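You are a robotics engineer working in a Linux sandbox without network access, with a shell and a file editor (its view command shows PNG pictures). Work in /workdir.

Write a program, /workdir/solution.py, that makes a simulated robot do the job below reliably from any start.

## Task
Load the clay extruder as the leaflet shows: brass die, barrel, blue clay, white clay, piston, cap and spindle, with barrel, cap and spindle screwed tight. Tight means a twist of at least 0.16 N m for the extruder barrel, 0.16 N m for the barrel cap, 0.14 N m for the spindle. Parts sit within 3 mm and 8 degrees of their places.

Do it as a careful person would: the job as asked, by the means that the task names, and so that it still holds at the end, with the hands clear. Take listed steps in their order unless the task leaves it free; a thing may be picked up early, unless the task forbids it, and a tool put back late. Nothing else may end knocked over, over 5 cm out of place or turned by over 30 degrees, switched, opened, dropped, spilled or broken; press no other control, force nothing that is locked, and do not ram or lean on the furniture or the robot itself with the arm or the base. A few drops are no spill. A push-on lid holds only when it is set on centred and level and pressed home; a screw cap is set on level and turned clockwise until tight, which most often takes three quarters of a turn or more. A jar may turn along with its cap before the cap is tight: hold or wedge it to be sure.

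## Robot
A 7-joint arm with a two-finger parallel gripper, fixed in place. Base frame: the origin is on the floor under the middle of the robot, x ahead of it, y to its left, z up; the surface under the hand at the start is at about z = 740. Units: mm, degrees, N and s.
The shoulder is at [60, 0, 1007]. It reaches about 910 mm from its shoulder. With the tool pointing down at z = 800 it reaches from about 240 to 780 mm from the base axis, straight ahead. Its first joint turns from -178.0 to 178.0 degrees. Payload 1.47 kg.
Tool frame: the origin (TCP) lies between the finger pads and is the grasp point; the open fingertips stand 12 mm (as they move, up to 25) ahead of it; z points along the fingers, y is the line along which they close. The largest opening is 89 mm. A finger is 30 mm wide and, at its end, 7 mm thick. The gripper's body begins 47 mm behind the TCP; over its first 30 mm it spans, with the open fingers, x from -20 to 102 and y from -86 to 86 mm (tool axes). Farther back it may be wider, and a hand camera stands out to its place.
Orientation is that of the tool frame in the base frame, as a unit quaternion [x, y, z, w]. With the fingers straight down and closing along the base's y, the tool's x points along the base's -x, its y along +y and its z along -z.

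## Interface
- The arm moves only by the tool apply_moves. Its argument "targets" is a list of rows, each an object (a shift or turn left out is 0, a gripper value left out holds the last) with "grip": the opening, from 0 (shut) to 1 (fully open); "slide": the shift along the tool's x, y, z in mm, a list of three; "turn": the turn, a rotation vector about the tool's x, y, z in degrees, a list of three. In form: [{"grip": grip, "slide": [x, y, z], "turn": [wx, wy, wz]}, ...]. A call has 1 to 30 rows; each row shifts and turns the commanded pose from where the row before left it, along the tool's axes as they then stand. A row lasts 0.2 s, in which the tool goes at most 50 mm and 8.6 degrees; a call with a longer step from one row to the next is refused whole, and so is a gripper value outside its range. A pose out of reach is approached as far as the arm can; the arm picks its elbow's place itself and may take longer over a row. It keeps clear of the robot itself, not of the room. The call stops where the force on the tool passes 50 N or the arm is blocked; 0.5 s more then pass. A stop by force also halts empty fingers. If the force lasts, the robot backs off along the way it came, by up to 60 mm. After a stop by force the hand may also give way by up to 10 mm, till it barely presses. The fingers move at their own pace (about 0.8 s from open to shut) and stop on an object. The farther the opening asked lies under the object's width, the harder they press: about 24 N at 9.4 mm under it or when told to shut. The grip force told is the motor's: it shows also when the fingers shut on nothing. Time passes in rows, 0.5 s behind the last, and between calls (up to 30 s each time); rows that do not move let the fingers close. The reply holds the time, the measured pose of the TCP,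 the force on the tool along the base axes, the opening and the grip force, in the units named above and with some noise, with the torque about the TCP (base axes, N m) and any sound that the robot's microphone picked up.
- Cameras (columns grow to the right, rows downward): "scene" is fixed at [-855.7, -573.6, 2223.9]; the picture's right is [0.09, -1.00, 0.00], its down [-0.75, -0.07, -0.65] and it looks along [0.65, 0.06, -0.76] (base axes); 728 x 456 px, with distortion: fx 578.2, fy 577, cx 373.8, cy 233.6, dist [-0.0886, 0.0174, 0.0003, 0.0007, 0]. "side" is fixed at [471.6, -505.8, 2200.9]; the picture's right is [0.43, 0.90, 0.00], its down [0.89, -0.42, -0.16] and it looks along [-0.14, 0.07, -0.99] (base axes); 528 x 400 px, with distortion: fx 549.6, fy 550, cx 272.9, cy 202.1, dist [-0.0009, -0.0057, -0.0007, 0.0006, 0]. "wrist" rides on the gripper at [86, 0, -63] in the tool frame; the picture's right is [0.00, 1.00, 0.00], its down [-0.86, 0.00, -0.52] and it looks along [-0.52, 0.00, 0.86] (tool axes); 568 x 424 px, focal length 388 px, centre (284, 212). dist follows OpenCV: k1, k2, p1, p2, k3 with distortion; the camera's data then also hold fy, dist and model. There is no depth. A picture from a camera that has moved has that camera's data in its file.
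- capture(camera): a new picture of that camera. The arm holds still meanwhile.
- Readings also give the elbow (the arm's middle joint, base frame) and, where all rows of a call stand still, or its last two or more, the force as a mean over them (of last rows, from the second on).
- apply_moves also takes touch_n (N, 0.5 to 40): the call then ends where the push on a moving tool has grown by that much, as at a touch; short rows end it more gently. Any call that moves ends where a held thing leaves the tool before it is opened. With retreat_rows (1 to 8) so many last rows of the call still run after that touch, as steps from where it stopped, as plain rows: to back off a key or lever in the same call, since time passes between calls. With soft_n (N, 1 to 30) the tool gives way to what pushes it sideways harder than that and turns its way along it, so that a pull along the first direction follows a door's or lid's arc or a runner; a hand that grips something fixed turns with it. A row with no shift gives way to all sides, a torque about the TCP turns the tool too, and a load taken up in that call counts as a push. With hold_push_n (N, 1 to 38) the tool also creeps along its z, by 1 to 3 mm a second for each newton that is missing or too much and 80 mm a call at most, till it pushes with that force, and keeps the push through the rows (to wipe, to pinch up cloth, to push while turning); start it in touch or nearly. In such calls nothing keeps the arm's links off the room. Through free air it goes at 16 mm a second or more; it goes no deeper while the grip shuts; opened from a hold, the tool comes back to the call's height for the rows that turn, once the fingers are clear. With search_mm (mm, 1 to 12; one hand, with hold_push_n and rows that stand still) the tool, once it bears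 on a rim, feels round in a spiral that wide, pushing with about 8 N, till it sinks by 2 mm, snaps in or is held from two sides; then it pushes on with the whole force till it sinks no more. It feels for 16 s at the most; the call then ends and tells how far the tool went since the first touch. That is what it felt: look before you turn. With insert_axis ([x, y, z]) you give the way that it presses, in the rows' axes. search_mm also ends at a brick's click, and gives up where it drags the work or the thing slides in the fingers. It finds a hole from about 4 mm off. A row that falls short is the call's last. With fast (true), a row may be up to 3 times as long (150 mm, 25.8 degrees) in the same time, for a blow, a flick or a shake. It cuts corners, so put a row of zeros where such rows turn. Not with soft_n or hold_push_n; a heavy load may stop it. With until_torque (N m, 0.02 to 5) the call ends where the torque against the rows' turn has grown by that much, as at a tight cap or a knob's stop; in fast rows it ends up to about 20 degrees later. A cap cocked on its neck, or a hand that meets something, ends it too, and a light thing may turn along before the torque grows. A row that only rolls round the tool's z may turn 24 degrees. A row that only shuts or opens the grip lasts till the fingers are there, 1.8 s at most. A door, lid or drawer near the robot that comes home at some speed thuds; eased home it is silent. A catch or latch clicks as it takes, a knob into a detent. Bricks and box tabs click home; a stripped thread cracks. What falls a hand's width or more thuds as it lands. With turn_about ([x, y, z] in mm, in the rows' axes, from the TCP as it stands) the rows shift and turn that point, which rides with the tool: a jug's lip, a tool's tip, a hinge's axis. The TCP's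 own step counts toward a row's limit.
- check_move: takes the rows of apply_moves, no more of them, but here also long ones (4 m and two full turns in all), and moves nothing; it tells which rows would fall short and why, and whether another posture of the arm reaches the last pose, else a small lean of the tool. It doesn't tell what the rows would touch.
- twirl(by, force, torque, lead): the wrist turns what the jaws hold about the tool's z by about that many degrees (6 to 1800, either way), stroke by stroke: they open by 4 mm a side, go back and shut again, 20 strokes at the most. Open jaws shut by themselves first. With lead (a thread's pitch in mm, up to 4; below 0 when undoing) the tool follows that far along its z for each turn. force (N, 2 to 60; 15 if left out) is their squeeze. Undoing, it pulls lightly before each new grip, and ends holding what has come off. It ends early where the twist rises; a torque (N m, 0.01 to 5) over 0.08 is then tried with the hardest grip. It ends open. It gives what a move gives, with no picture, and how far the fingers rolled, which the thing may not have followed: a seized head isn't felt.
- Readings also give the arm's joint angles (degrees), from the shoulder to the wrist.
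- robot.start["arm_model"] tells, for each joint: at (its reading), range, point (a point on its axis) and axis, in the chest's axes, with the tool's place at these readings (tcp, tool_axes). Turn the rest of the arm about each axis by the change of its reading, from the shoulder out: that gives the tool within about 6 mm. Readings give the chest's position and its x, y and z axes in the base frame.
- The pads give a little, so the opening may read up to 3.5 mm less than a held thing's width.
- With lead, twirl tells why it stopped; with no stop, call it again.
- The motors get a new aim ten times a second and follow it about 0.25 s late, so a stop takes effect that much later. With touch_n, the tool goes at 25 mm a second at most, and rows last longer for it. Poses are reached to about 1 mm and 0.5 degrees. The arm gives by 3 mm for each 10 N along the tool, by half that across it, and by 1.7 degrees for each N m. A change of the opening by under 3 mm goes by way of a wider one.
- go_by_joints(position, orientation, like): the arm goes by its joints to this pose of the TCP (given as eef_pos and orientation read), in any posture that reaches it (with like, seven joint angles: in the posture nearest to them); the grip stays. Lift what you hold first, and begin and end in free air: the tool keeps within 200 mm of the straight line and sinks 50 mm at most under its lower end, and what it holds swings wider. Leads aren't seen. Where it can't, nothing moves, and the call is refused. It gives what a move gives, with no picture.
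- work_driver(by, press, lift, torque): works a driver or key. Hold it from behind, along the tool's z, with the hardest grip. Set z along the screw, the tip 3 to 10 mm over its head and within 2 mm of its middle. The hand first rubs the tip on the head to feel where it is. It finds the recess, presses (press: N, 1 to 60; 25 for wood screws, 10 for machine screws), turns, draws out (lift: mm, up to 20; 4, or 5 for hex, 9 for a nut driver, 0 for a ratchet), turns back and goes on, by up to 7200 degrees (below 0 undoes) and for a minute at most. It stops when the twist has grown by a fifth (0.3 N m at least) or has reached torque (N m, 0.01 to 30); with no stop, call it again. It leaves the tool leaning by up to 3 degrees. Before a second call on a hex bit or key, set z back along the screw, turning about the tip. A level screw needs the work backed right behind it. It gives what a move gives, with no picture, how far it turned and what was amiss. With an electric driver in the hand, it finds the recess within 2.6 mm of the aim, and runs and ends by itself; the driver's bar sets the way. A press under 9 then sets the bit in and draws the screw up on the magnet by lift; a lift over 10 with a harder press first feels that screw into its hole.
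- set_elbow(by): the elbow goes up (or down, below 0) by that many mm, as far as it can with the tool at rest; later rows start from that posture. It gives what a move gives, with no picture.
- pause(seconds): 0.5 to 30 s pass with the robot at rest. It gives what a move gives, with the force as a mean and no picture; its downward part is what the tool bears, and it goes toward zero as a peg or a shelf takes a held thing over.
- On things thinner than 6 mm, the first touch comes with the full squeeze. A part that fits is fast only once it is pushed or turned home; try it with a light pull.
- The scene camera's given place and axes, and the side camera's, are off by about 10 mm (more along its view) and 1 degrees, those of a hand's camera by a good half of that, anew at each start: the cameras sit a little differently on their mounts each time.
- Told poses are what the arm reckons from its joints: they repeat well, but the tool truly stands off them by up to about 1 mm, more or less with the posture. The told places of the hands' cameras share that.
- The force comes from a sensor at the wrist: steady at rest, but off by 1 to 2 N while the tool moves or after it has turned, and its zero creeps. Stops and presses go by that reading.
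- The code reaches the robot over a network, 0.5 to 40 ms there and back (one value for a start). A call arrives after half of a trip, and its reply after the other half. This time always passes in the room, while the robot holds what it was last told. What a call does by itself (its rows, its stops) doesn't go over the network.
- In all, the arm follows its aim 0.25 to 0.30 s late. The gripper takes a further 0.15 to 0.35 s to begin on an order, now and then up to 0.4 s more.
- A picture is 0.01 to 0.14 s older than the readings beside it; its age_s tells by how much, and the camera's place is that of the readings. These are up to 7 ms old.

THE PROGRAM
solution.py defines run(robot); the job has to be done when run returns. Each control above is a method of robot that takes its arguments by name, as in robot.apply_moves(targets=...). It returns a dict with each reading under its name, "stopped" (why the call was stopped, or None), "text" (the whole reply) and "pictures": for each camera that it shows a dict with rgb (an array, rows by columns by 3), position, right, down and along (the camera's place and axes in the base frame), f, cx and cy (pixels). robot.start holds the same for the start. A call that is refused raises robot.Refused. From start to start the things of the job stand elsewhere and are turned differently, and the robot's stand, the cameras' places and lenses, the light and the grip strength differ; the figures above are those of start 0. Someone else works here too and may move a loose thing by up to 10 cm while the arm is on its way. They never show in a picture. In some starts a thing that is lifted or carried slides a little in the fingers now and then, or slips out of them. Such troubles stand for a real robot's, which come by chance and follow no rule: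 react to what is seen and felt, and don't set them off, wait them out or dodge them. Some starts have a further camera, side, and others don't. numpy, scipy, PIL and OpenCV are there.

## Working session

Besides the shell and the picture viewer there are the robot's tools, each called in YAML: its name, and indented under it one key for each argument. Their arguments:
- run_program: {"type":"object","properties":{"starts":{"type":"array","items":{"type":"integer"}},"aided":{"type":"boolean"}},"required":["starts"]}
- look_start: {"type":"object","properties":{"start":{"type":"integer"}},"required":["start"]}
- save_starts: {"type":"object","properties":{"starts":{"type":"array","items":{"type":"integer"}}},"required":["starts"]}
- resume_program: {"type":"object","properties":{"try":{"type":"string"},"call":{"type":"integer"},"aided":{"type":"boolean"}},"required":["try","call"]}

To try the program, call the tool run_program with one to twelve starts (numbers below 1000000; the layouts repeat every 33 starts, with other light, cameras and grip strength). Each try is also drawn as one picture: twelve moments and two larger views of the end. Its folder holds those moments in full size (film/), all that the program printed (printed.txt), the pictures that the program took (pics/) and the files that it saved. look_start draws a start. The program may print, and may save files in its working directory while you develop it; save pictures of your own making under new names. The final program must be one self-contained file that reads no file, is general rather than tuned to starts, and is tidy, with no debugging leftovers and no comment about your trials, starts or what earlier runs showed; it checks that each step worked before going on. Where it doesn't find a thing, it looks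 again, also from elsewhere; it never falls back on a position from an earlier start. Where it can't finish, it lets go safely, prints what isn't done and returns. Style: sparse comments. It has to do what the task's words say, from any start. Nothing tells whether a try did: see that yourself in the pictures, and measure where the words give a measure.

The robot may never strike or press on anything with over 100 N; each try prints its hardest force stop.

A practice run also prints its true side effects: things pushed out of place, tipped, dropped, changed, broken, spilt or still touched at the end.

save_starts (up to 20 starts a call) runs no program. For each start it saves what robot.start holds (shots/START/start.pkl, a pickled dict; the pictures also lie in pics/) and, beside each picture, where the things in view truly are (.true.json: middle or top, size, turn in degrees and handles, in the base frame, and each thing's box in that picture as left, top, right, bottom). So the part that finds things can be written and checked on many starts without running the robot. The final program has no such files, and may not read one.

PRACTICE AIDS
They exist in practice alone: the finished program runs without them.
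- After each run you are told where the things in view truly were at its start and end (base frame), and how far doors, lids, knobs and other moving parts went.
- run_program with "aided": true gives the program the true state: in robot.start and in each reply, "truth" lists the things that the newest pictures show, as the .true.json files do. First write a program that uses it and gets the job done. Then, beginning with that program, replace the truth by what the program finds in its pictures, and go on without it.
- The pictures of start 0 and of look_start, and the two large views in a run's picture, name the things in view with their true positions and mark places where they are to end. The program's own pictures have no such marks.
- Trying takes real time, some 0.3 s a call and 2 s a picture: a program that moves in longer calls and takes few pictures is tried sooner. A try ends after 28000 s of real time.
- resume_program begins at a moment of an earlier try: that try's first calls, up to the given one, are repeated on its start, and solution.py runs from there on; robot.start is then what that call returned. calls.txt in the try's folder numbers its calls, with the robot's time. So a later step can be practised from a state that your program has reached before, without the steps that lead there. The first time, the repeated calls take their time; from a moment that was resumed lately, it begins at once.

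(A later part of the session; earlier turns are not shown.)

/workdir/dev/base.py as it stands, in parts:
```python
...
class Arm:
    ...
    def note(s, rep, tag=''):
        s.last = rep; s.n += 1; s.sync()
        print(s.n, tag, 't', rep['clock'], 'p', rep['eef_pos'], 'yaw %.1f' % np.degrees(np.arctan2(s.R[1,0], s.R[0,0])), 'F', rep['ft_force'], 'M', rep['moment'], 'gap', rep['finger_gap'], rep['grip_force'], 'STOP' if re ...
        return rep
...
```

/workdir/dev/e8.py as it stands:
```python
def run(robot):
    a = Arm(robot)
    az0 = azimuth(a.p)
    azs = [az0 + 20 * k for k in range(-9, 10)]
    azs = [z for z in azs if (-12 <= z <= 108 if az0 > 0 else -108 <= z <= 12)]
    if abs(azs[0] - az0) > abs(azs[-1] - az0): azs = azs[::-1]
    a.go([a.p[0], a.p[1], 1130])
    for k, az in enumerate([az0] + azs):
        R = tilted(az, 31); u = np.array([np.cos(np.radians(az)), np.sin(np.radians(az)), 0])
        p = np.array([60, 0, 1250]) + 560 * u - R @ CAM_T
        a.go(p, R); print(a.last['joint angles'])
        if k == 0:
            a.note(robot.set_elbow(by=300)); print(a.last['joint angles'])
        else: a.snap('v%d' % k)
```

run_program:
  starts: [0,1,2,3,4,5,6,7,8,9,10,11]
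  aided: true

```text
start 0: the program ran to its end; ended at 18 s after 15 calls; force stops 0; side effects: none; picture: runs/011_start0/film.png
truly, at the start (base frame, mm): brass die middle [545.0, -170.0, 774.0], turned -123.0 degrees; blue clay slug middle [147.0, -578.0, 753.0], turned 19.0 degrees; white clay slug middle [264.0, -420.0, 753.0], turned 57.0 degrees; piston middle [652.0, -251.0, 751.0], turned -67.0 degrees; extruder barrel middle [538.0, -466.0, 792.0], turned -28.0 degrees; barrel cap middle [295.0, -258.0, 755.0], turned -50.0 degrees; spindle middle [361.0, -171.0, 763.0], turned 138.0 degrees; black die middle [518.0, -212.0, 774.0], turned -123.0 degrees; leaflet middle [200.0, -740.0, 873.0], turned -136.0 degrees; die rack middle [532.0, -191.0, 758.0], turned -123.0 degrees
truly, at the end (base frame, mm): brass die middle [545.0, -170.0, 774.0], turned -123.0 degrees; blue clay slug middle [147.0, -578.0, 753.0], turned 19.0 degrees; white clay slug middle [264.0, -420.0, 753.0], turned 57.0 degrees; piston middle [652.0, -251.0, 751.0], turned -67.0 degrees; extruder barrel middle [538.0, -466.0, 792.0], turned -28.0 degrees; barrel cap middle [295.0, -258.0, 755.0], turned -50.0 degrees; spindle middle [361.0, -171.0, 763.0], turned 138.0 degrees; steel die middle [573.0, -128.0, 774.0], turned -123.0 degrees; black die middle [518.0, -212.0, 774.0], turned -123.0 degrees; die rack middle [532.0, -191.0, 758.0], turned -123.0 degrees
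1 go [ 293.2 -398.5 1130. ] t 1.2 p [293.0, -399.0, 1129.8] yaw 180.0 F [0.3, 0.0, -0.1] M [-0.01, 0.05, 0.0] gap 88.8 0.1   
2 go [ 322.  -447.7 1151.7] t 5.0 p [321.9, -447.6, 1152.9] yaw -59.6 F [-0.7, -3.1, 1.9] M [0.47, -0.05, 0.18] gap 88.8 0.1   
[-51.4, -15.0, -7.3, 114.0, -2.8, 49.8, 1.9]
3  t 5.8 p [321.9, -447.7, 1152.6] yaw -59.6 F [-1.4, -3.1, 1.7] M [0.47, -0.13, 0.21] gap 88.8 0.1   {'out of reach, approached as far as the arm can': 'row 1'}
[-51.4, -14.9, -7.3, 114.0, -2.9, 49.9, 2.0]
4 go [ -27.1 -511.4 1151.7] t 8.8 p [-26.1, -510.5, 1151.9] yaw -99.8 F [-0.9, -2.1, 1.2] M [0.33, -0.14, 0.05] gap 88.8 0.1   
[-69.0, -17.0, -26.2, 114.2, -11.9, 50.4, 8.6]
5 go [ 153.1 -510.3 1151.7] t 11.0 p [150.9, -510.3, 1150.8] yaw -79.9 F [-1.3, -2.6, 1.5] M [0.41, -0.17, 0.14] gap 88.8 0.0   
[-60.6, -15.7, -16.7, 114.4, -7.3, 49.6, 5.2]
6 go [ 322.  -447.7 1151.7] t 12.8 p [321.8, -446.4, 1153.0] yaw -59.3 F [-1.6, -2.8, 1.7] M [0.44, -0.17, 0.22] gap 88.8 0.1   
[-49.4, -15.4, -8.9, 114.5, -3.3, 49.5, 2.0]
7 go [ 459.3 -331.1 1151.7] t 14.3 p [459.4, -331.0, 1151.2] yaw -40.0 F [-1.7, -3.0, 2.0] M [0.43, -0.14, 0.28] gap 88.8 0.0   
[-39.1, -14.6, -0.4, 113.9, -0.6, 50.0, 0.8]
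8 go [ 548.5 -174.6 1151.7] t 16.7 p [548.7, -175.2, 1152.1] yaw -19.5 F [-1.6, -3.5, 2.1] M [0.46, -0.08, 0.3] gap 88.8 0.0   
[-31.3, -15.0, 10.0, 114.0, 4.4, 49.8, -3.3]
9 go [ 578.7    3.  1151.7] t 18.3 p [577.5, 4.0, 1152.0] yaw 0.5 F [-2.0, -3.1, 2.4] M [0.35, -0.09, 0.25] gap 88.8 0.0   
[-20.2, -15.9, 17.7, 114.3, 8.0, 50.1, -5.8]

start 1: the program ran to its end; ended at 15 s after 15 calls; force stops 0; side effects: none; picture: runs/011_start1/film.png
truly, at the start (base frame, mm): brass die middle [285.0, 514.0, 774.0], turned -29.0 degrees; blue clay slug middle [306.0, 326.0, 753.0], turned 5.0 degrees; white clay slug middle [542.0, 177.0, 753.0], turned 87.0 degrees; piston middle [428.0, 152.0, 751.0], turned -96.0 degrees; extruder barrel middle [412.0, 361.0, 792.0], turned -137.0 degrees; barrel cap middle [562.0, 431.0, 755.0], turned 146.0 degrees; spindle middle [630.0, 367.0, 763.0], turned 126.0 degrees; steel die middle [241.0, 538.0, 774.0], turned -29.0 degrees; black die middle [329.0, 490.0, 774.0], turned -29.0 degrees; die rack middle [307.0, 502.0, 758.0], turned -29.0 degrees
truly, at the end (base frame, mm): brass die middle [285.0, 514.0, 774.0], turned -29.0 degrees; blue clay slug middle [306.0, 326.0, 753.0], turned 5.0 degrees; white clay slug middle [542.0, 177.0, 753.0], turned 87.0 degrees; piston middle [428.0, 152.0, 751.0], turned -96.0 degrees; extruder barrel middle [412.0, 361.0, 792.0], turned -137.0 degrees; barrel cap middle [562.0, 431.0, 755.0], turned 146.0 degrees; spindle middle [630.0, 367.0, 763.0], turned 126.0 degrees; leaflet middle [835.0, 172.0, 873.0], turned -30.0 degrees
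1 go [ 128.8  495.6 1130. ] t 1.0 p [128.7, 495.2, 1129.2] yaw 179.9 F [-0.1, 0.3, -0.8] M [-0.05, -0.01, -0.02] gap 88.9 0.0   
2 go [ 131.3  513.8 1151.7] t 4.2 p [131.3, 514.7, 1152.3] yaw 82.0 F [1.3, 0.4, 1.4] M [-0.16, 0.16, 0.08] gap 88.9 0.1   
[76.3, -14.6, 5.1, 113.8, 2.3, 49.9, -1.6]
3  t 5.0 p [131.2, 514.6, 1152.3] yaw 82.4 F [1.5, 0.5, 1.5] M [-0.17, 0.2, 0.08] gap 88.9 0.1   {'out of reach, approached as far as the arm can': 'row 1'}
[76.3, -14.6, 5.0, 113.8, 2.4, 49.9, -1.8]
4 go [ -48.7  507.2 1151.7] t 6.6 p [-48.2, 508.0, 1151.4] yaw 101.8 F [1.3, 0.4, 1.6] M [-0.16, 0.13, 0.09] gap 88.9 0.1   
[83.8, -15.2, 16.1, 113.9, 5.7, 50.0, -3.6]
5 go [ 131.3  513.8 1151.7] t 8.0 p [131.0, 513.9, 1151.2] yaw 82.1 F [1.1, 0.7, 2.1] M [-0.23, 0.17, 0.07] gap 88.9 0.1   
[75.7, -14.9, 5.4, 114.4, 3.3, 49.3, -2.5]
6 go [ 302.8  458.4 1151.7] t 9.6 p [302.9, 458.7, 1151.6] yaw 61.9 F [1.3, 1.1, 1.2] M [-0.21, 0.2, 0.04] gap 88.9 0.1   
[63.9, -14.8, -1.6, 114.2, -0.5, 49.6, 0.4]
7 go [ 444.9  347.7 1151.7] t 11.3 p [444.2, 347.3, 1153.2] yaw 42.2 F [1.0, 1.3, 1.1] M [-0.21, 0.19, -0.03] gap 88.9 0.1   
[55.7, -15.4, -11.7, 114.2, -5.1, 49.8, 3.6]
8 go [ 540.6  195.1 1151.7] t 12.9 p [541.2, 195.4, 1152.4] yaw 22.2 F [1.2, 1.5, 0.6] M [-0.2, 0.19, -0.09] gap 88.9 0.1   
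[44.4, -15.8, -19.3, 114.1, -8.0, 49.9, 5.4]
9 go [ 578.4   19.  1151.7] t 14.5 p [577.0, 18.5, 1152.0] yaw 2.0 F [1.1, 2.1, 0.8] M [-0.26, 0.19, -0.17] gap 88.9 0.1   
[35.3, -17.6, -28.5, 114.3, -13.2, 50.4, 9.3]

start 2: the program ran to its end; ended at 17 s after 15 calls; force stops 0; side effects: none; picture: runs/011_start2/film.png
truly, at the start (base frame, mm): brass die middle [531.0, -321.0, 774.0], turned -106.0 degrees; blue clay slug middle [291.0, -228.0, 753.0], turned -96.0 degrees; white clay slug middle [247.0, -362.0, 753.0], turned -155.0 degrees; piston middle [371.0, -309.0, 751.0], turned 151.0 degrees; extruder barrel middle [423.0, -191.0, 792.0], turned 53.0 degrees; barrel cap middle [231.0, -442.0, 755.0], turned 144.0 degrees; spindle middle [308.0, -490.0, 763.0], turned -41.0 degrees; leaflet middle [236.0, -765.0, 873.0], turned -134.0 degrees
truly, at the end (base frame, mm): brass die middle [531.0, -321.0, 774.0], turned -106.0 degrees; blue clay slug middle [291.0, -228.0, 753.0], turned -96.0 degrees; white clay slug middle [247.0, -362.0, 753.0], turned -155.0 degrees; piston middle [371.0, -309.0, 751.0], turned 151.0 degrees; extruder barrel middle [423.0, -191.0, 792.0], turned 53.0 degrees; barrel cap middle [231.0, -442.0, 755.0], turned 144.0 degrees; spindle middle [308.0, -490.0, 763.0], turned -41.0 degrees; steel die middle [545.0, -273.0, 774.0], turned -106.0 degrees
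1 go [  89.9 -427.9 1130. ] t 1.2 p [89.7, -427.8, 1130.4] yaw 180.0 F [-0.2, 0.0, 0.1] M [0.01, -0.04, 0.01] gap 88.7 0.0   
2 go [  96.2 -517.5 1151.7] t 4.4 p [96.5, -517.6, 1150.5] yaw -86.0 F [0.0, -0.2, 0.3] M [-0.02, 0.11, 0.06] gap 88.7 0.2   
[-76.3, -14.9, -8.4, 114.2, -3.8, 49.7, 2.8]
3  t 5.3 p [96.5, -518.0, 1151.3] yaw -86.2 F [0.2, -0.4, 0.2] M [0.0, 0.14, 0.05] gap 88.7 0.1   {'out of reach, approached as far as the arm can': 'row 1'}
[-76.3, -14.9, -8.4, 114.2, -3.7, 49.7, 2.9]
4 go [ -83.  -498.6 1151.7] t 7.0 p [-83.2, -498.5, 1151.7] yaw -105.8 F [-0.1, -0.1, 0.1] M [-0.05, 0.08, 0.07] gap 88.7 0.0   
[-84.1, -15.8, -19.1, 114.2, -7.6, 49.9, 5.1]
5 go [  96.2 -517.5 1151.7] t 8.6 p [96.9, -518.8, 1150.9] yaw -86.1 F [0.5, 0.0, 0.4] M [-0.03, 0.16, 0.03] gap 88.7 0.1   
[-75.8, -14.6, -8.7, 113.8, -4.2, 50.0, 3.2]
6 go [ 271.  -473.9 1151.7] t 10.9 p [269.4, -473.7, 1152.0] yaw -65.9 F [0.3, -0.5, 0.7] M [0.03, 0.18, 0.06] gap 88.7 0.1   
[-64.2, -15.0, -1.7, 114.4, -0.6, 49.5, 0.3]
7 go [ 420.3 -373.2 1151.7] t 12.5 p [420.7, -372.2, 1153.3] yaw -46.1 F [0.2, -0.5, 0.7] M [0.01, 0.21, 0.08] gap 88.7 0.0   
[-55.8, -15.0, 8.6, 113.9, 3.6, 50.1, -2.5]
8 go [ 526.2 -227.4 1151.7] t 14.1 p [525.5, -227.3, 1151.8] yaw -25.7 F [0.7, -0.5, 0.8] M [0.0, 0.3, 0.07] gap 88.7 0.0   
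[-44.5, -15.9, 16.0, 114.8, 7.1, 49.2, -5.2]
9 go [ 575.9  -54.2 1151.7] t 16.5 p [576.2, -55.0, 1152.0] yaw -6.4 F [0.4, 0.0, 1.1] M [-0.08, 0.3, 0.04] gap 88.7 0.0   
[-35.6, -16.4, 25.3, 113.8, 11.5, 50.6, -7.9]

start 3: the program ran to its end; ended at 13 s after 15 calls; force stops 0; side effects: none; picture: runs/011_start3/film.png
truly, at the start (base frame, mm): brass die middle [472.0, -338.0, 774.0], turned -139.0 degrees; blue clay slug middle [35.0, -544.0, 753.0], turned 145.0 degrees; white clay slug middle [183.0, -535.0, 753.0], turned -32.0 degrees; piston middle [305.0, -277.0, 751.0], turned 100.0 degrees; extruder barrel middle [74.0, -467.0, 792.0], turned 148.0 degrees; barrel cap middle [479.0, -559.0, 755.0], turned -17.0 degrees; spindle middle [123.0, -604.0, 763.0], turned 130.0 degrees
truly, at the end (base frame, mm): brass die middle [472.0, -338.0, 774.0], turned -139.0 degrees; blue clay slug middle [35.0, -544.0, 753.0], turned 145.0 degrees; white clay slug middle [183.0, -535.0, 753.0], turned -32.0 degrees; piston middle [305.0, -277.0, 751.0], turned 100.0 degrees; extruder barrel middle [74.0, -467.0, 792.0], turned 148.0 degrees; barrel cap middle [479.0, -559.0, 755.0], turned -17.0 degrees; spindle middle [123.0, -604.0, 763.0], turned 130.0 degrees
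1 go [-159.6 -414.2 1130. ] t 1.0 p [-159.6, -413.8, 1129.3] yaw -179.9 F [-0.1, -0.3, -0.1] M [0.03, -0.02, 0.0] gap 88.8 0.1   
2 go [-183.  -458.3 1151.7] t 3.3 p [-183.6, -458.9, 1152.8] yaw -117.9 F [-0.2, 0.4, 0.4] M [-0.01, -0.04, 0.0] gap 88.8 0.0   
[-112.4, -14.7, -4.9, 113.9, -2.1, 49.8, 1.4]
3  t 4.2 p [-183.5, -458.8, 1152.7] yaw -118.0 F [-0.2, 0.3, 0.1] M [-0.01, -0.04, 0.0] gap 88.8 0.0   {'out of reach, approached as far as the arm can': 'row 1'}
[-112.4, -14.7, -4.8, 114.0, -2.1, 49.7, 1.6]
4 go [ -11.6 -513.8 1151.7] t 5.7 p [-10.6, -513.4, 1150.6] yaw -98.0 F [-0.6, 0.5, -0.2] M [-0.04, -0.08, 0.02] gap 88.8 0.1   
[-99.8, -14.9, 1.9, 114.5, 0.1, 49.4, 0.1]
5 go [ 168.5 -507.3 1151.7] t 7.1 p [168.2, -506.7, 1152.7] yaw -77.7 F [-0.9, 0.2, -0.2] M [0.0, -0.12, 0.03] gap 88.8 0.0   
[-90.5, -15.1, 10.7, 114.1, 5.1, 49.9, -4.0]
6 go [ 335.4 -439.6 1151.7] t 8.7 p [335.2, -439.9, 1152.1] yaw -57.7 F [-0.4, 0.4, -0.3] M [-0.04, -0.06, -0.03] gap 88.8 0.1   
[-81.3, -15.9, 20.3, 114.0, 8.3, 50.0, -6.0]
7 go [ 469.1 -318.9 1151.7] t 10.3 p [469.5, -319.7, 1152.3] yaw -38.2 F [-0.8, -0.4, -0.4] M [0.08, -0.13, 0.01] gap 88.8 0.2   
[-72.1, -17.0, 29.3, 113.6, 13.2, 50.8, -9.1]
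8 go [ 553.5 -159.7 1151.7] t 11.9 p [552.9, -159.6, 1151.3] yaw -18.2 F [-0.9, -0.1, -0.2] M [0.05, -0.13, -0.02] gap 88.8 0.1   
[-62.0, -19.7, 37.3, 114.1, 17.9, 51.2, -12.3]
9 go [ 578.4   18.7 1151.7] t 13.5 p [577.2, 19.5, 1152.6] yaw 2.3 F [-0.8, -0.1, 0.1] M [0.05, -0.1, -0.05] gap 88.8 0.1   
[-51.9, -22.6, 44.4, 113.4, 24.9, 53.4, -17.5]

start 4: the program ran to its end; ended at 15 s after 15 calls; force stops 0; side effects: none; picture: runs/011_start4/film.png
truly, at the start (base frame, mm): brass die middle [413.0, 655.0, 774.0], turned -35.0 degrees; blue clay slug middle [565.0, 57.0, 753.0], turned 157.0 degrees; white clay slug middle [589.0, 491.0, 753.0], turned 7.0 degrees; piston middle [377.0, 538.0, 751.0], turned -147.0 degrees; extruder barrel middle [493.0, 261.0, 792.0], turned 129.0 degrees; barrel cap middle [397.0, 359.0, 755.0], turned 145.0 degrees; spindle middle [234.0, 564.0, 763.0], turned -134.0 degrees
truly, at the end (base frame, mm): brass die middle [413.0, 655.0, 774.0], turned -35.0 degrees; blue clay slug middle [565.0, 57.0, 753.0], turned 157.0 degrees; white clay slug middle [589.0, 491.0, 753.0], turned 7.0 degrees; piston middle [377.0, 538.0, 751.0], turned -147.0 degrees; extruder barrel middle [493.0, 261.0, 792.0], turned 129.0 degrees; barrel cap middle [397.0, 359.0, 755.0], turned 145.0 degrees; spindle middle [234.0, 564.0, 763.0], turned -134.0 degrees
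1 go [ 336.4  350.8 1130. ] t 0.8 p [336.2, 350.5, 1129.4] yaw -179.9 F [-0.1, 0.1, -0.5] M [-0.02, 0.0, 0.0] gap 88.8 0.1   
2 go [ 381.   407.5 1151.7] t 4.8 p [381.2, 407.8, 1152.5] yaw 51.7 F [1.6, -5.8, 0.1] M [0.73, 0.21, 0.37] gap 88.8 0.1   
[39.1, -15.1, 11.1, 114.1, 4.6, 49.6, -3.1]
3  t 5.7 p [381.5, 407.9, 1152.6] yaw 51.7 F [1.8, -5.6, -0.1] M [0.71, 0.21, 0.37] gap 88.8 0.0   {'out of reach, approached as far as the arm can': 'row 1'}
[39.1, -15.0, 11.0, 114.0, 4.6, 49.7, -3.2]
4 go [  44.   518.5 1151.7] t 8.0 p [43.1, 518.4, 1150.5] yaw 91.7 F [1.6, -3.2, 0.1] M [0.41, 0.2, 0.12] gap 88.8 0.1   
[59.9, -17.0, 27.5, 114.2, 12.4, 50.3, -8.6]
5 go [ 222.3  492.7 1151.7] t 9.5 p [222.5, 492.2, 1153.7] yaw 71.7 F [1.2, -4.8, 0.0] M [0.61, 0.15, 0.2] gap 88.8 0.0   
[49.2, -15.9, 19.4, 113.9, 8.5, 50.3, -6.1]
6 go [ 381.   407.5 1151.7] t 10.9 p [380.9, 407.5, 1151.5] yaw 51.7 F [1.3, -5.5, 0.0] M [0.72, 0.17, 0.35] gap 88.8 0.1   
[38.7, -15.2, 11.4, 114.2, 4.5, 49.8, -3.1]
7 go [ 501.   273.1 1151.7] t 12.5 p [502.0, 272.9, 1152.1] yaw 32.0 F [1.3, -6.3, 0.2] M [0.8, 0.17, 0.47] gap 88.8 0.1   
[28.5, -14.6, 2.7, 113.9, 1.4, 49.8, -1.3]
8 go [ 567.8  105.8 1151.7] t 13.9 p [566.3, 105.2, 1151.8] yaw 11.6 F [1.6, -6.7, 0.1] M [0.87, 0.2, 0.54] gap 88.8 0.0   
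[21.2, -15.5, -8.2, 114.8, -3.7, 49.2, 2.7]
9 go [ 573.4  -74.3 1151.7] t 15.2 p [573.4, -74.1, 1152.8] yaw -8.3 F [1.7, -7.8, 0.3] M [0.99, 0.23, 0.56] gap 88.8 0.0   
[10.6, -15.5, -16.4, 114.0, -6.8, 50.0, 4.8]

start 5: the program ran to its end; ended at 16 s after 15 calls; force stops 0; side effects: none; picture: runs/011_start5/film.png
truly, at the start (base frame, mm): brass die middle [242.0, 619.0, 774.0], turned -26.0 degrees; blue clay slug middle [614.0, 218.0, 753.0], turned 4.0 degrees; white clay slug middle [417.0, 445.0, 753.0], turned -148.0 degrees; piston middle [441.0, 527.0, 751.0], turned -34.0 degrees; extruder barrel middle [292.0, 400.0, 792.0], turned -167.0 degrees; barrel cap middle [430.0, 300.0, 755.0], turned -130.0 degrees; spindle middle [519.0, 661.0, 763.0], turned -78.0 degrees; leaflet middle [767.0, 368.0, 873.0], turned -62.0 degrees; black die middle [286.0, 597.0, 774.0], turned -26.0 degrees; die rack middle [264.0, 608.0, 758.0], turned -26.0 degrees
truly, at the end (base frame, mm): brass die middle [242.0, 619.0, 774.0], turned -26.0 degrees; blue clay slug middle [614.0, 218.0, 753.0], turned 4.0 degrees; white clay slug middle [417.0, 445.0, 753.0], turned -148.0 degrees; piston middle [441.0, 527.0, 751.0], turned -34.0 degrees; extruder barrel middle [292.0, 400.0, 792.0], turned -167.0 degrees; barrel cap middle [430.0, 300.0, 755.0], turned -130.0 degrees; spindle middle [519.0, 661.0, 763.0], turned -78.0 degrees; steel die middle [197.0, 642.0, 774.0], turned -26.0 degrees
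1 go [ 447.9  290.8 1130. ] t 1.2 p [447.7, 290.6, 1129.3] yaw -179.9 F [0.7, 0.1, -0.5] M [-0.01, 0.08, 0.0] gap 88.8 0.1   
2 go [ 475.   311.2 1151.7] t 5.5 p [475.2, 311.3, 1152.7] yaw 36.9 F [0.5, 0.2, 0.1] M [-0.02, 0.07, 0.02] gap 88.8 0.1   
[24.1, -15.2, 11.1, 114.2, 4.6, 49.6, -3.2]
3  t 6.3 p [474.8, 311.4, 1152.2] yaw 36.9 F [0.4, -0.4, 0.2] M [0.04, 0.08, 0.06] gap 88.8 0.2   {'out of reach, approached as far as the arm can': 'row 1'}
[24.2, -15.2, 11.0, 114.2, 4.8, 49.6, -3.4]
4 go [ 578.   -28.4 1151.7] t 8.5 p [577.9, -28.2, 1151.8] yaw -3.0 F [0.5, 0.2, 0.3] M [-0.01, 0.1, 0.01] gap 88.8 0.1   
[6.3, -14.9, -8.2, 114.1, -3.7, 49.8, 2.6]
5 go [ 556.4  150.4 1151.7] t 9.8 p [557.1, 150.5, 1152.2] yaw 16.8 F [0.9, -0.3, 0.2] M [0.04, 0.13, 0.06] gap 88.8 0.0   
[15.7, -14.6, 1.0, 113.9, 0.4, 49.8, -0.2]
6 go [ 475.   311.2 1151.7] t 11.4 p [474.6, 311.4, 1151.8] yaw 36.9 F [0.8, -0.3, 0.6] M [0.01, 0.14, 0.06] gap 88.8 0.2   
[25.1, -15.2, 10.4, 114.3, 3.8, 49.6, -2.6]
7 go [ 343.6  434.3 1151.7] t 12.8 p [343.4, 434.2, 1152.7] yaw 56.8 F [0.5, 0.4, -0.1] M [-0.05, 0.08, 0.02] gap 88.8 0.0   
[34.7, -15.9, 19.2, 114.2, 8.2, 49.9, -5.7]
8 go [ 177.9  505.1 1151.7] t 14.3 p [178.3, 504.9, 1152.0] yaw 76.5 F [0.4, 0.1, 0.3] M [-0.03, 0.06, 0.03] gap 88.8 0.0   
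[44.4, -17.0, 27.7, 113.9, 12.8, 50.7, -8.8]
9 go [  -1.9  515.  1151.7] t 15.9 p [-2.1, 513.6, 1151.8] yaw 97.3 F [0.9, 0.5, -0.4] M [-0.05, 0.12, 0.08] gap 88.8 0.1   
[54.5, -19.1, 35.8, 113.8, 17.5, 51.6, -12.7]

start 6: the program ran to its end; ended at 15 s after 15 calls; force stops 0; side effects: none; picture: runs/011_start6/film.png
truly, at the start (base frame, mm): brass die middle [342.0, 679.0, 774.0], turned -50.0 degrees; blue clay slug middle [643.0, 124.0, 753.0], turned 132.0 degrees; white clay slug middle [320.0, 298.0, 753.0], turned 106.0 degrees; piston middle [393.0, 507.0, 751.0], turned -127.0 degrees; extruder barrel middle [563.0, 196.0, 792.0], turned -164.0 degrees; barrel cap middle [461.0, 271.0, 755.0], turned -105.0 degrees; spindle middle [359.0, 426.0, 763.0], turned -165.0 degrees
truly, at the end (base frame, mm): brass die middle [342.0, 679.0, 774.0], turned -50.0 degrees; blue clay slug middle [643.0, 124.0, 753.0], turned 132.0 degrees; white clay slug middle [320.0, 298.0, 753.0], turned 106.0 degrees; piston middle [393.0, 507.0, 751.0], turned -127.0 degrees; extruder barrel middle [563.0, 196.0, 792.0], turned -164.0 degrees; barrel cap middle [461.0, 271.0, 755.0], turned -105.0 degrees; spindle middle [359.0, 426.0, 763.0], turned -165.0 degrees
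1 go [ 391.9   21.6 1130. ] t 1.0 p [390.8, 21.7, 1130.3] yaw -179.9 F [0.3, 0.0, -0.4] M [-0.01, 0.03, 0.0] gap 88.7 0.1   
2 go [ 577.6   33.7 1151.7] t 6.1 p [579.4, 33.3, 1151.1] yaw 3.7 F [0.3, 0.9, 0.2] M [-0.08, 0.11, -0.13] gap 88.7 0.0   
[37.7, -16.9, -29.3, 113.7, -12.9, 50.5, 9.0]
3  t 7.0 p [579.1, 33.6, 1150.9] yaw 3.8 F [0.4, 0.9, 0.1] M [-0.06, 0.11, -0.12] gap 88.7 0.0   {'out of reach, approached as far as the arm can': 'row 1'}
[37.7, -17.0, -29.3, 113.8, -12.9, 50.5, 8.9]
4 go [ 577.6   33.7 1151.7] t 7.7 p [577.5, 33.7, 1151.7] yaw 3.8 F [0.4, 0.8, 0.1] M [-0.05, 0.11, -0.12] gap 88.7 0.1   
[37.7, -17.3, -29.0, 113.9, -13.1, 50.7, 9.1]
5 go [ 534.9  208.7 1151.7] t 9.3 p [535.0, 208.6, 1151.8] yaw 23.7 F [0.3, 1.0, -0.2] M [-0.07, 0.08, -0.11] gap 88.7 0.1   
[48.3, -15.9, -21.1, 113.9, -9.6, 50.3, 6.9]
6 go [ 434.9  358.5 1151.7] t 10.9 p [434.8, 358.5, 1152.8] yaw 43.5 F [0.1, 0.8, 0.2] M [-0.07, 0.06, -0.08] gap 88.7 0.0   
[59.5, -15.3, -13.8, 114.0, -5.3, 49.9, 3.8]
7 go [ 289.6  465.1 1151.7] t 12.5 p [289.6, 464.3, 1151.4] yaw 63.8 F [0.5, 0.5, 0.1] M [-0.05, 0.08, -0.03] gap 88.7 0.1   
[67.5, -15.1, -3.3, 114.6, -1.6, 49.3, 1.0]
8 go [ 116.7  515.6 1151.7] t 14.1 p [116.4, 515.6, 1152.1] yaw 83.9 F [0.2, 0.4, 0.1] M [-0.03, 0.03, -0.03] gap 88.7 0.1   
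[78.3, -14.9, 4.9, 114.2, 1.7, 49.6, -1.2]
9 go [ -63.1  503.9 1151.7] t 15.4 p [-62.5, 503.8, 1152.8] yaw 103.7 F [0.6, 0.5, 0.2] M [-0.05, 0.06, 0.02] gap 88.7 0.0   
[86.0, -15.4, 15.3, 113.9, 6.3, 50.2, -4.4]

start 7: the program ran to its end; ended at 17 s after 15 calls; force stops 0; side effects: none; picture: runs/011_start7/film.png
truly, at the start (base frame, mm): brass die middle [340.0, 528.0, 774.0], turned -70.0 degrees; blue clay slug middle [562.0, 279.0, 753.0], turned -47.0 degrees; white clay slug middle [579.0, 178.0, 753.0], turned -10.0 degrees; piston middle [316.0, 377.0, 751.0], turned 53.0 degrees; extruder barrel middle [450.0, 302.0, 792.0], turned 52.0 degrees; barrel cap middle [625.0, 83.0, 755.0], turned -75.0 degrees; spindle middle [223.0, 471.0, 763.0], turned -138.0 degrees; black die middle [356.0, 481.0, 774.0], turned -70.0 degrees
truly, at the end (base frame, mm): brass die middle [340.0, 528.0, 774.0], turned -70.0 degrees; blue clay slug middle [562.0, 279.0, 753.0], turned -47.0 degrees; white clay slug middle [579.0, 178.0, 753.0], turned -10.0 degrees; piston middle [316.0, 377.0, 751.0], turned 53.0 degrees; extruder barrel middle [450.0, 302.0, 792.0], turned 52.0 degrees; barrel cap middle [625.0, 83.0, 755.0], turned -75.0 degrees; spindle middle [223.0, 471.0, 763.0], turned -138.0 degrees
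1 go [ 441.4  140.2 1130. ] t 1.0 p [440.9, 140.0, 1129.7] yaw 179.9 F [0.1, -0.1, -0.2] M [0.01, 0.03, 0.01] gap 88.9 0.0   
2 go [ 546.9  179.  1151.7] t 5.7 p [547.5, 179.6, 1152.2] yaw 20.0 F [0.1, -0.1, 0.1] M [-0.01, 0.05, 0.02] gap 88.9 0.0   
[56.0, -17.3, -30.6, 113.6, -13.7, 50.9, 9.8]
3  t 6.5 p [547.2, 179.5, 1151.7] yaw 20.1 F [0.3, 0.3, 0.2] M [-0.06, 0.08, 0.0] gap 88.9 0.0   {'out of reach, approached as far as the arm can': 'row 1'}
[56.0, -17.4, -30.6, 113.7, -13.8, 50.8, 9.7]
4 go [ 578.7    1.7 1151.7] t 8.1 p [578.7, 1.6, 1152.2] yaw 0.3 F [0.6, 0.2, 0.1] M [-0.04, 0.11, 0.0] gap 88.9 0.1   
[45.9, -19.5, -38.6, 113.3, -18.6, 52.1, 12.8]
5 go [ 546.9  179.  1151.7] t 9.6 p [547.6, 179.0, 1150.5] yaw 20.1 F [0.4, 0.3, 0.2] M [-0.04, 0.08, 0.0] gap 88.9 0.0   
[55.4, -17.2, -30.0, 113.9, -14.4, 50.7, 10.3]
6 go [ 456.3  334.7 1151.7] t 11.2 p [456.2, 334.5, 1152.9] yaw 40.1 F [0.2, 0.2, 0.5] M [-0.04, 0.06, 0.01] gap 88.9 0.0   
[66.1, -16.1, -22.3, 113.8, -9.9, 50.4, 7.1]
7 go [ 317.9  450.1 1151.7] t 13.5 p [317.8, 448.3, 1151.9] yaw 60.0 F [0.4, 0.3, 0.2] M [-0.04, 0.08, 0.02] gap 88.9 0.0   
[77.3, -15.7, -14.9, 114.4, -6.2, 49.7, 4.3]
8 go [ 148.4  511.1 1151.7] t 15.2 p [147.6, 510.2, 1151.8] yaw 80.5 F [0.2, 0.2, 0.0] M [-0.02, 0.05, 0.03] gap 88.9 0.2   
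[84.7, -15.1, -3.9, 114.5, -1.6, 49.5, 0.9]
9 go [ -31.7  510.6 1151.7] t 16.6 p [-31.3, 510.5, 1152.1] yaw 100.4 F [0.1, 0.3, 0.3] M [-0.04, 0.04, 0.03] gap 88.9 0.0   
[95.6, -14.9, 4.0, 114.3, 1.5, 49.5, -1.3]

start 8: the program ran to its end; ended at 18 s after 15 calls; force stops 0; side effects: none; picture: runs/011_start8/film.png
truly, at the start (base frame, mm): brass die middle [249.0, 545.0, 774.0], turned -46.0 degrees; blue clay slug middle [490.0, 176.0, 753.0], turned -152.0 degrees; white clay slug middle [403.0, 354.0, 753.0], turned -36.0 degrees; piston middle [459.0, 556.0, 751.0], turned -7.0 degrees; extruder barrel middle [148.0, 491.0, 792.0], turned -152.0 degrees; barrel cap middle [449.0, 275.0, 755.0], turned 78.0 degrees; spindle middle [393.0, 203.0, 763.0], turned -134.0 degrees; black die middle [284.0, 509.0, 774.0], turned -46.0 degrees; die rack middle [266.0, 527.0, 758.0], turned -46.0 degrees; steel die middle [214.0, 581.0, 774.0], turned -46.0 degrees
truly, at the end (base frame, mm): brass die middle [249.0, 545.0, 774.0], turned -46.0 degrees; blue clay slug middle [490.0, 176.0, 753.0], turned -152.0 degrees; white clay slug middle [403.0, 354.0, 753.0], turned -36.0 degrees; piston middle [459.0, 556.0, 751.0], turned -7.0 degrees; extruder barrel middle [148.0, 491.0, 792.0], turned -152.0 degrees; barrel cap middle [449.0, 275.0, 755.0], turned 78.0 degrees; spindle middle [393.0, 203.0, 763.0], turned -134.0 degrees
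1 go [ 344.8  309.3 1130. ] t 0.8 p [344.8, 308.9, 1129.9] yaw 180.0 F [0.0, 0.2, 0.2] M [-0.02, 0.01, -0.02] gap 88.8 0.1   
2 go [ 411.4  381.6 1151.7] t 5.1 p [411.4, 381.6, 1151.8] yaw 47.5 F [0.3, -0.3, 0.0] M [0.02, 0.03, 0.05] gap 88.8 0.0   
[32.0, -15.2, 13.4, 114.0, 5.5, 49.9, -4.1]
3  t 5.9 p [411.2, 382.0, 1152.0] yaw 47.8 F [0.2, -0.3, 0.0] M [0.03, 0.02, 0.05] gap 88.8 0.1   {'out of reach, approached as far as the arm can': 'row 1'}
[32.0, -15.1, 13.4, 114.0, 5.5, 50.0, -4.2]
4 go [ 574.5   66.5 1151.7] t 8.8 p [572.7, 66.6, 1150.3] yaw 7.2 F [0.1, 0.1, 0.1] M [-0.04, 0.01, 0.02] gap 88.8 0.0   
[11.7, -15.2, -3.8, 114.9, -1.3, 49.2, 1.0]
5 go [ 520.7  238.4 1151.7] t 10.3 p [521.6, 239.0, 1152.6] yaw 26.9 F [0.1, 0.0, 0.5] M [-0.04, 0.04, 0.02] gap 88.8 0.0   
[20.8, -14.7, 5.8, 113.8, 1.9, 49.8, -0.9]
6 go [ 411.4  381.6 1151.7] t 12.7 p [411.7, 379.7, 1151.2] yaw 47.8 F [0.5, -0.3, 0.5] M [-0.02, 0.09, 0.07] gap 88.8 0.1   
[33.2, -15.3, 12.1, 114.3, 5.2, 49.8, -4.2]
7 go [ 259.7  478.8 1151.7] t 14.3 p [259.4, 478.9, 1151.7] yaw 67.1 F [0.2, 0.2, -0.1] M [-0.04, 0.0, 0.02] gap 88.8 0.2   
[42.6, -16.1, 21.5, 114.3, 9.3, 49.8, -6.2]
8 go [  83.9  518.2 1151.7] t 15.8 p [83.3, 517.8, 1152.7] yaw 87.4 F [0.0, -0.4, 0.3] M [0.01, -0.01, 0.02] gap 88.8 0.0   
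[52.3, -17.4, 29.9, 113.7, 14.0, 51.1, -9.9]
9 go [ -94.8  495.1 1151.7] t 17.5 p [-94.7, 495.9, 1151.2] yaw 107.3 F [0.1, 0.5, 0.3] M [-0.07, 0.01, 0.04] gap 88.8 0.0   
[69.8, -17.9, 32.2, 114.0, 14.3, 50.5, -9.9]

start 9: the program ran to its end; ended at 16 s after 15 calls; force stops 0; side effects: none; picture: runs/011_start9/film.png
truly, at the start (base frame, mm): brass die middle [325.0, 534.0, 774.0], turned -48.0 degrees; blue clay slug middle [741.0, 91.0, 753.0], turned -35.0 degrees; white clay slug middle [312.0, 425.0, 753.0], turned -95.0 degrees; piston middle [184.0, 512.0, 751.0], turned -11.0 degrees; extruder barrel middle [607.0, 164.0, 792.0], turned -144.0 degrees; barrel cap middle [527.0, 307.0, 755.0], turned 131.0 degrees; spindle middle [638.0, 292.0, 763.0], turned -33.0 degrees; steel die middle [292.0, 571.0, 774.0], turned -48.0 degrees; black die middle [359.0, 497.0, 774.0], turned -48.0 degrees; die rack middle [342.0, 515.0, 758.0], turned -48.0 degrees
truly, at the end (base frame, mm): brass die middle [325.0, 534.0, 774.0], turned -48.0 degrees; blue clay slug middle [741.0, 91.0, 753.0], turned -35.0 degrees; white clay slug middle [312.0, 425.0, 753.0], turned -95.0 degrees; piston middle [184.0, 512.0, 751.0], turned -11.0 degrees; extruder barrel middle [607.0, 164.0, 792.0], turned -144.0 degrees; barrel cap middle [527.0, 307.0, 755.0], turned 131.0 degrees; spindle middle [638.0, 292.0, 763.0], turned -33.0 degrees
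1 go [ 145.1  447.  1130. ] t 1.0 p [145.4, 446.4, 1129.6] yaw 180.0 F [-0.2, -0.2, -0.2] M [0.03, -0.04, 0.0] gap 88.7 0.1   
2 go [ 157.   509.6 1151.7] t 4.4 p [156.3, 510.4, 1152.9] yaw 79.0 F [0.6, -0.3, 0.3] M [0.05, 0.07, 0.05] gap 88.7 0.0   
[70.0, -14.9, 8.2, 113.9, 3.1, 49.7, -1.9]
3  t 5.3 p [156.3, 510.3, 1152.4] yaw 79.1 F [0.2, 0.0, 0.5] M [0.0, 0.04, 0.02] gap 88.7 0.0   {'out of reach, approached as far as the arm can': 'row 1'}
[70.0, -14.9, 8.2, 114.0, 3.1, 49.7, -2.1]
4 go [ -23.1  512.  1151.7] t 6.7 p [-23.4, 511.2, 1151.9] yaw 99.3 F [0.2, 0.4, 0.8] M [-0.08, 0.01, 0.01] gap 88.7 0.0   
[78.2, -15.8, 18.2, 114.2, 7.9, 50.1, -5.6]
5 go [ 157.   509.6 1151.7] t 8.3 p [157.8, 509.6, 1151.4] yaw 79.3 F [0.2, -0.3, 0.1] M [0.04, 0.04, 0.02] gap 88.7 0.0   
[66.8, -15.1, 10.6, 114.2, 4.7, 49.6, -3.5]
6 go [ 325.4  445.7 1151.7] t 9.7 p [326.5, 445.0, 1152.3] yaw 59.2 F [0.6, 0.1, 0.5] M [-0.01, 0.1, 0.03] gap 88.7 0.1   
[58.8, -14.9, 0.2, 114.3, 0.4, 49.4, -0.3]
7 go [ 461.9  328.  1151.7] t 11.9 p [460.0, 328.5, 1153.1] yaw 38.9 F [0.6, -0.2, 0.5] M [0.04, 0.12, 0.05] gap 88.7 0.1   
[47.8, -15.1, -7.1, 114.2, -3.6, 49.9, 3.0]
8 go [ 549.8  170.8 1151.7] t 13.7 p [549.9, 170.8, 1152.0] yaw 19.2 F [0.4, 0.3, 0.4] M [-0.03, 0.08, -0.01] gap 88.7 0.0   
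[39.7, -15.7, -17.8, 114.2, -7.4, 49.9, 5.2]
9 go [ 578.7   -7.1 1151.7] t 16.1 p [579.4, -6.6, 1151.5] yaw -0.4 F [0.2, 0.0, 0.4] M [0.03, 0.05, 0.0] gap 88.7 0.0   
[28.2, -16.5, -24.9, 114.2, -11.0, 49.9, 7.5]

start 10: the program ran to its end; ended at 17 s after 15 calls; force stops 0; side effects: none; picture: runs/011_start10/film.png
truly, at the start (base frame, mm): brass die middle [407.0, 535.0, 774.0], turned -20.0 degrees; blue clay slug middle [665.0, 1.0, 753.0], turned 84.0 degrees; white clay slug middle [601.0, 348.0, 753.0], turned 117.0 degrees; piston middle [240.0, 386.0, 751.0], turned 126.0 degrees; extruder barrel middle [399.0, 382.0, 792.0], turned 16.0 degrees; barrel cap middle [324.0, 304.0, 755.0], turned 98.0 degrees; spindle middle [202.0, 468.0, 763.0], turned -167.0 degrees; steel die middle [360.0, 552.0, 774.0], turned -20.0 degrees; black die middle [454.0, 517.0, 774.0], turned -20.0 degrees; die rack middle [431.0, 526.0, 758.0], turned -20.0 degrees
truly, at the end (base frame, mm): brass die middle [407.0, 535.0, 774.0], turned -20.0 degrees; blue clay slug middle [665.0, 1.0, 753.0], turned 84.0 degrees; white clay slug middle [601.0, 348.0, 753.0], turned 117.0 degrees; piston middle [240.0, 386.0, 751.0], turned 126.0 degrees; extruder barrel middle [399.0, 382.0, 792.0], turned 16.0 degrees; barrel cap middle [324.0, 304.0, 755.0], turned 98.0 degrees; spindle middle [202.0, 468.0, 763.0], turned -167.0 degrees; leaflet middle [851.0, 159.0, 873.0], turned -47.0 degrees
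1 go [ 244.5  334.9 1130. ] t 1.2 p [244.3, 334.6, 1129.4] yaw 180.0 F [-0.4, 0.0, -0.5] M [0.01, -0.07, -0.01] gap 88.9 0.0   
2 go [ 310.3  454.3 1151.7] t 5.0 p [310.3, 454.5, 1152.6] yaw 61.1 F [0.3, -0.2, 0.0] M [0.21, -0.01, -0.19] gap 88.9 0.1   
[43.1, -15.4, 15.7, 114.1, 6.7, 49.8, -4.7]
3  t 5.9 p [310.3, 454.2, 1152.5] yaw 61.2 F [0.5, 0.0, 0.2] M [0.2, 0.06, -0.19] gap 88.9 0.1   {'out of reach, approached as far as the arm can': 'row 1'}
[43.1, -15.5, 15.7, 114.1, 6.6, 49.8, -4.7]
4 go [ -40.3  508.9 1151.7] t 8.2 p [-40.0, 509.7, 1152.0] yaw 100.8 F [0.4, 0.0, 0.1] M [0.16, 0.06, -0.11] gap 88.9 0.0   
[64.0, -17.5, 31.8, 113.5, 14.2, 51.1, -9.7]
5 go [ 139.8  512.6 1151.7] t 10.4 p [139.2, 513.3, 1151.5] yaw 81.3 F [0.7, 0.3, 0.2] M [0.14, 0.08, -0.13] gap 88.9 0.1   
[53.7, -16.3, 23.6, 114.0, 10.9, 50.2, -7.9]
6 go [ 310.3  454.3 1151.7] t 12.2 p [310.5, 453.9, 1152.1] yaw 61.2 F [0.4, -0.3, 0.2] M [0.24, 0.03, -0.18] gap 88.9 0.1   
[43.1, -15.4, 15.6, 114.0, 6.8, 50.1, -4.9]
7 go [ 450.6  341.3 1151.7] t 14.4 p [450.3, 342.2, 1152.4] yaw 41.3 F [0.6, -0.3, 0.3] M [0.25, 0.04, -0.2] gap 88.9 0.1   
[32.7, -15.1, 7.5, 114.4, 2.9, 49.2, -2.0]
8 go [ 543.8  187.2 1151.7] t 16.1 p [543.6, 186.9, 1152.1] yaw 21.1 F [0.3, 0.0, 0.0] M [0.25, -0.03, -0.24] gap 88.9 0.0   
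[22.3, -14.7, -1.1, 114.0, -0.5, 50.0, 0.4]
9 go [ 578.6   10.4 1151.7] t 17.5 p [578.1, 9.3, 1151.8] yaw 1.1 F [0.7, 0.1, 0.0] M [0.21, 0.02, -0.29] gap 88.9 0.0   
[14.7, -15.2, -11.9, 114.1, -4.9, 49.9, 3.4]

start 11: the program ran to its end; ended at 16 s after 15 calls; force stops 0; side effects: none; picture: runs/011_start11/film.png
truly, at the start (base frame, mm): brass die middle [338.0, 566.0, 774.0], turned -48.0 degrees; blue clay slug middle [638.0, 76.0, 753.0], turned 141.0 degrees; white clay slug middle [720.0, 26.0, 753.0], turned -37.0 degrees; piston middle [450.0, 341.0, 751.0], turned 48.0 degrees; extruder barrel middle [504.0, 253.0, 792.0], turned 135.0 degrees; barrel cap middle [594.0, 164.0, 755.0], turned 124.0 degrees; spindle middle [667.0, 433.0, 763.0], turned -94.0 degrees; leaflet middle [850.0, 177.0, 873.0], turned -39.0 degrees
truly, at the end (base frame, mm): brass die middle [338.0, 566.0, 774.0], turned -48.0 degrees; blue clay slug middle [638.0, 76.0, 753.0], turned 141.0 degrees; white clay slug middle [720.0, 26.0, 753.0], turned -37.0 degrees; piston middle [450.0, 341.0, 751.0], turned 48.0 degrees; extruder barrel middle [504.0, 253.0, 792.0], turned 135.0 degrees; barrel cap middle [594.0, 164.0, 755.0], turned 124.0 degrees; spindle middle [667.0, 433.0, 763.0], turned -94.0 degrees
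1 go [ 454.    88.3 1130. ] t 1.2 p [453.8, 88.0, 1129.8] yaw 180.0 F [0.3, 0.4, -0.6] M [-0.05, 0.06, 0.0] gap 88.8 0.1   
2 go [ 566.2  113.4 1151.7] t 6.2 p [566.8, 112.8, 1151.8] yaw 12.7 F [0.3, 0.5, 0.1] M [0.02, 0.02, -0.01] gap 88.8 0.2   
[35.0, -15.6, -19.6, 113.8, -7.7, 50.3, 5.2]
3  t 7.0 p [566.6, 113.0, 1151.6] yaw 12.9 F [0.3, 0.4, 0.0] M [0.04, 0.01, 0.0] gap 88.8 0.1   {'out of reach, approached as far as the arm can': 'row 1'}
[35.1, -15.6, -19.6, 113.8, -7.7, 50.3, 5.1]
4 go [ 574.4  -66.5 1151.7] t 8.4 p [573.2, -66.1, 1152.5] yaw -7.7 F [0.2, 0.4, -0.3] M [0.04, -0.03, 0.0] gap 88.8 0.1   
[25.9, -17.4, -28.4, 114.1, -13.1, 50.6, 9.4]
5 go [ 566.2  113.4 1151.7] t 9.8 p [566.7, 114.0, 1150.8] yaw 12.5 F [0.4, 0.3, 0.3] M [0.07, 0.04, 0.01] gap 88.8 0.2   
[34.0, -15.6, -18.4, 114.2, -8.4, 49.7, 6.3]
6 go [ 496.9  279.7 1151.7] t 11.4 p [496.6, 278.9, 1152.1] yaw 32.9 F [0.6, 0.2, -0.3] M [0.08, 0.04, 0.04] gap 88.8 0.1   
[46.0, -15.1, -11.7, 114.0, -4.6, 50.1, 2.9]
7 go [ 374.8  412.3 1151.7] t 13.0 p [375.7, 413.1, 1152.0] yaw 52.4 F [0.6, 0.5, -0.1] M [0.01, 0.04, 0.03] gap 88.8 0.1   
[54.4, -14.5, -1.6, 113.9, -0.6, 49.7, 0.6]
8 go [ 214.8  495.1 1151.7] t 14.6 p [214.1, 494.6, 1152.1] yaw 72.8 F [0.5, 0.1, -0.3] M [0.08, 0.05, 0.06] gap 88.8 0.1   
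[62.9, -15.3, 8.5, 114.6, 3.8, 49.3, -2.7]
9 go [  36.2  518.2 1151.7] t 16.0 p [35.8, 518.1, 1151.7] yaw 92.5 F [0.0, 0.0, -0.4] M [0.09, 0.0, 0.04] gap 88.8 0.1   
[73.8, -15.5, 16.4, 114.2, 6.7, 49.8, -4.6]
```

```bash
cd /workdir/runs/; ls; grep -E "^\[" *_start6/printed.txt
```

```text
003_start0
004_start3
005_start0
006_start0
007_start0
008_start0
009_start0
010_start0
011_start0
011_start1
011_start10
011_start11
011_start2
011_start3
011_start4
011_start5
011_start6
011_start7
011_start8
011_start9
[37.7, -16.9, -29.3, 113.7, -12.9, 50.5, 9.0]
[37.7, -17.0, -29.3, 113.8, -12.9, 50.5, 8.9]
[37.7, -17.3, -29.0, 113.9, -13.1, 50.7, 9.1]
[48.3, -15.9, -21.1, 113.9, -9.6, 50.3, 6.9]
[59.5, -15.3, -13.8, 114.0, -5.3, 49.9, 3.8]
[67.5, -15.1, -3.3, 114.6, -1.6, 49.3, 1.0]
[78.3, -14.9, 4.9, 114.2, 1.7, 49.6, -1.2]
[86.0, -15.4, 15.3, 113.9, 6.3, 50.2, -4.4]
```

```bash
cd /workdir/dev
python3 - <<'E'
s=open('base.py').read()
s=s.replace("KNOWN =","def print(*a):\n    with open('log.txt', 'a') as f: f.write(' '.join(map(str, a)) + '\\n')\nKNOWN =",1)
open('base.py','w').write(s)
s=open('e8.py').read()
s=s.replace("            a.note(robot.set_elbow(by=300)); print(a.last['joint angles'])","            pass")
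open('e8.py','w').write(s)
E
cat base.py e8.py > ../solution.py
```

```text
(no output)
```

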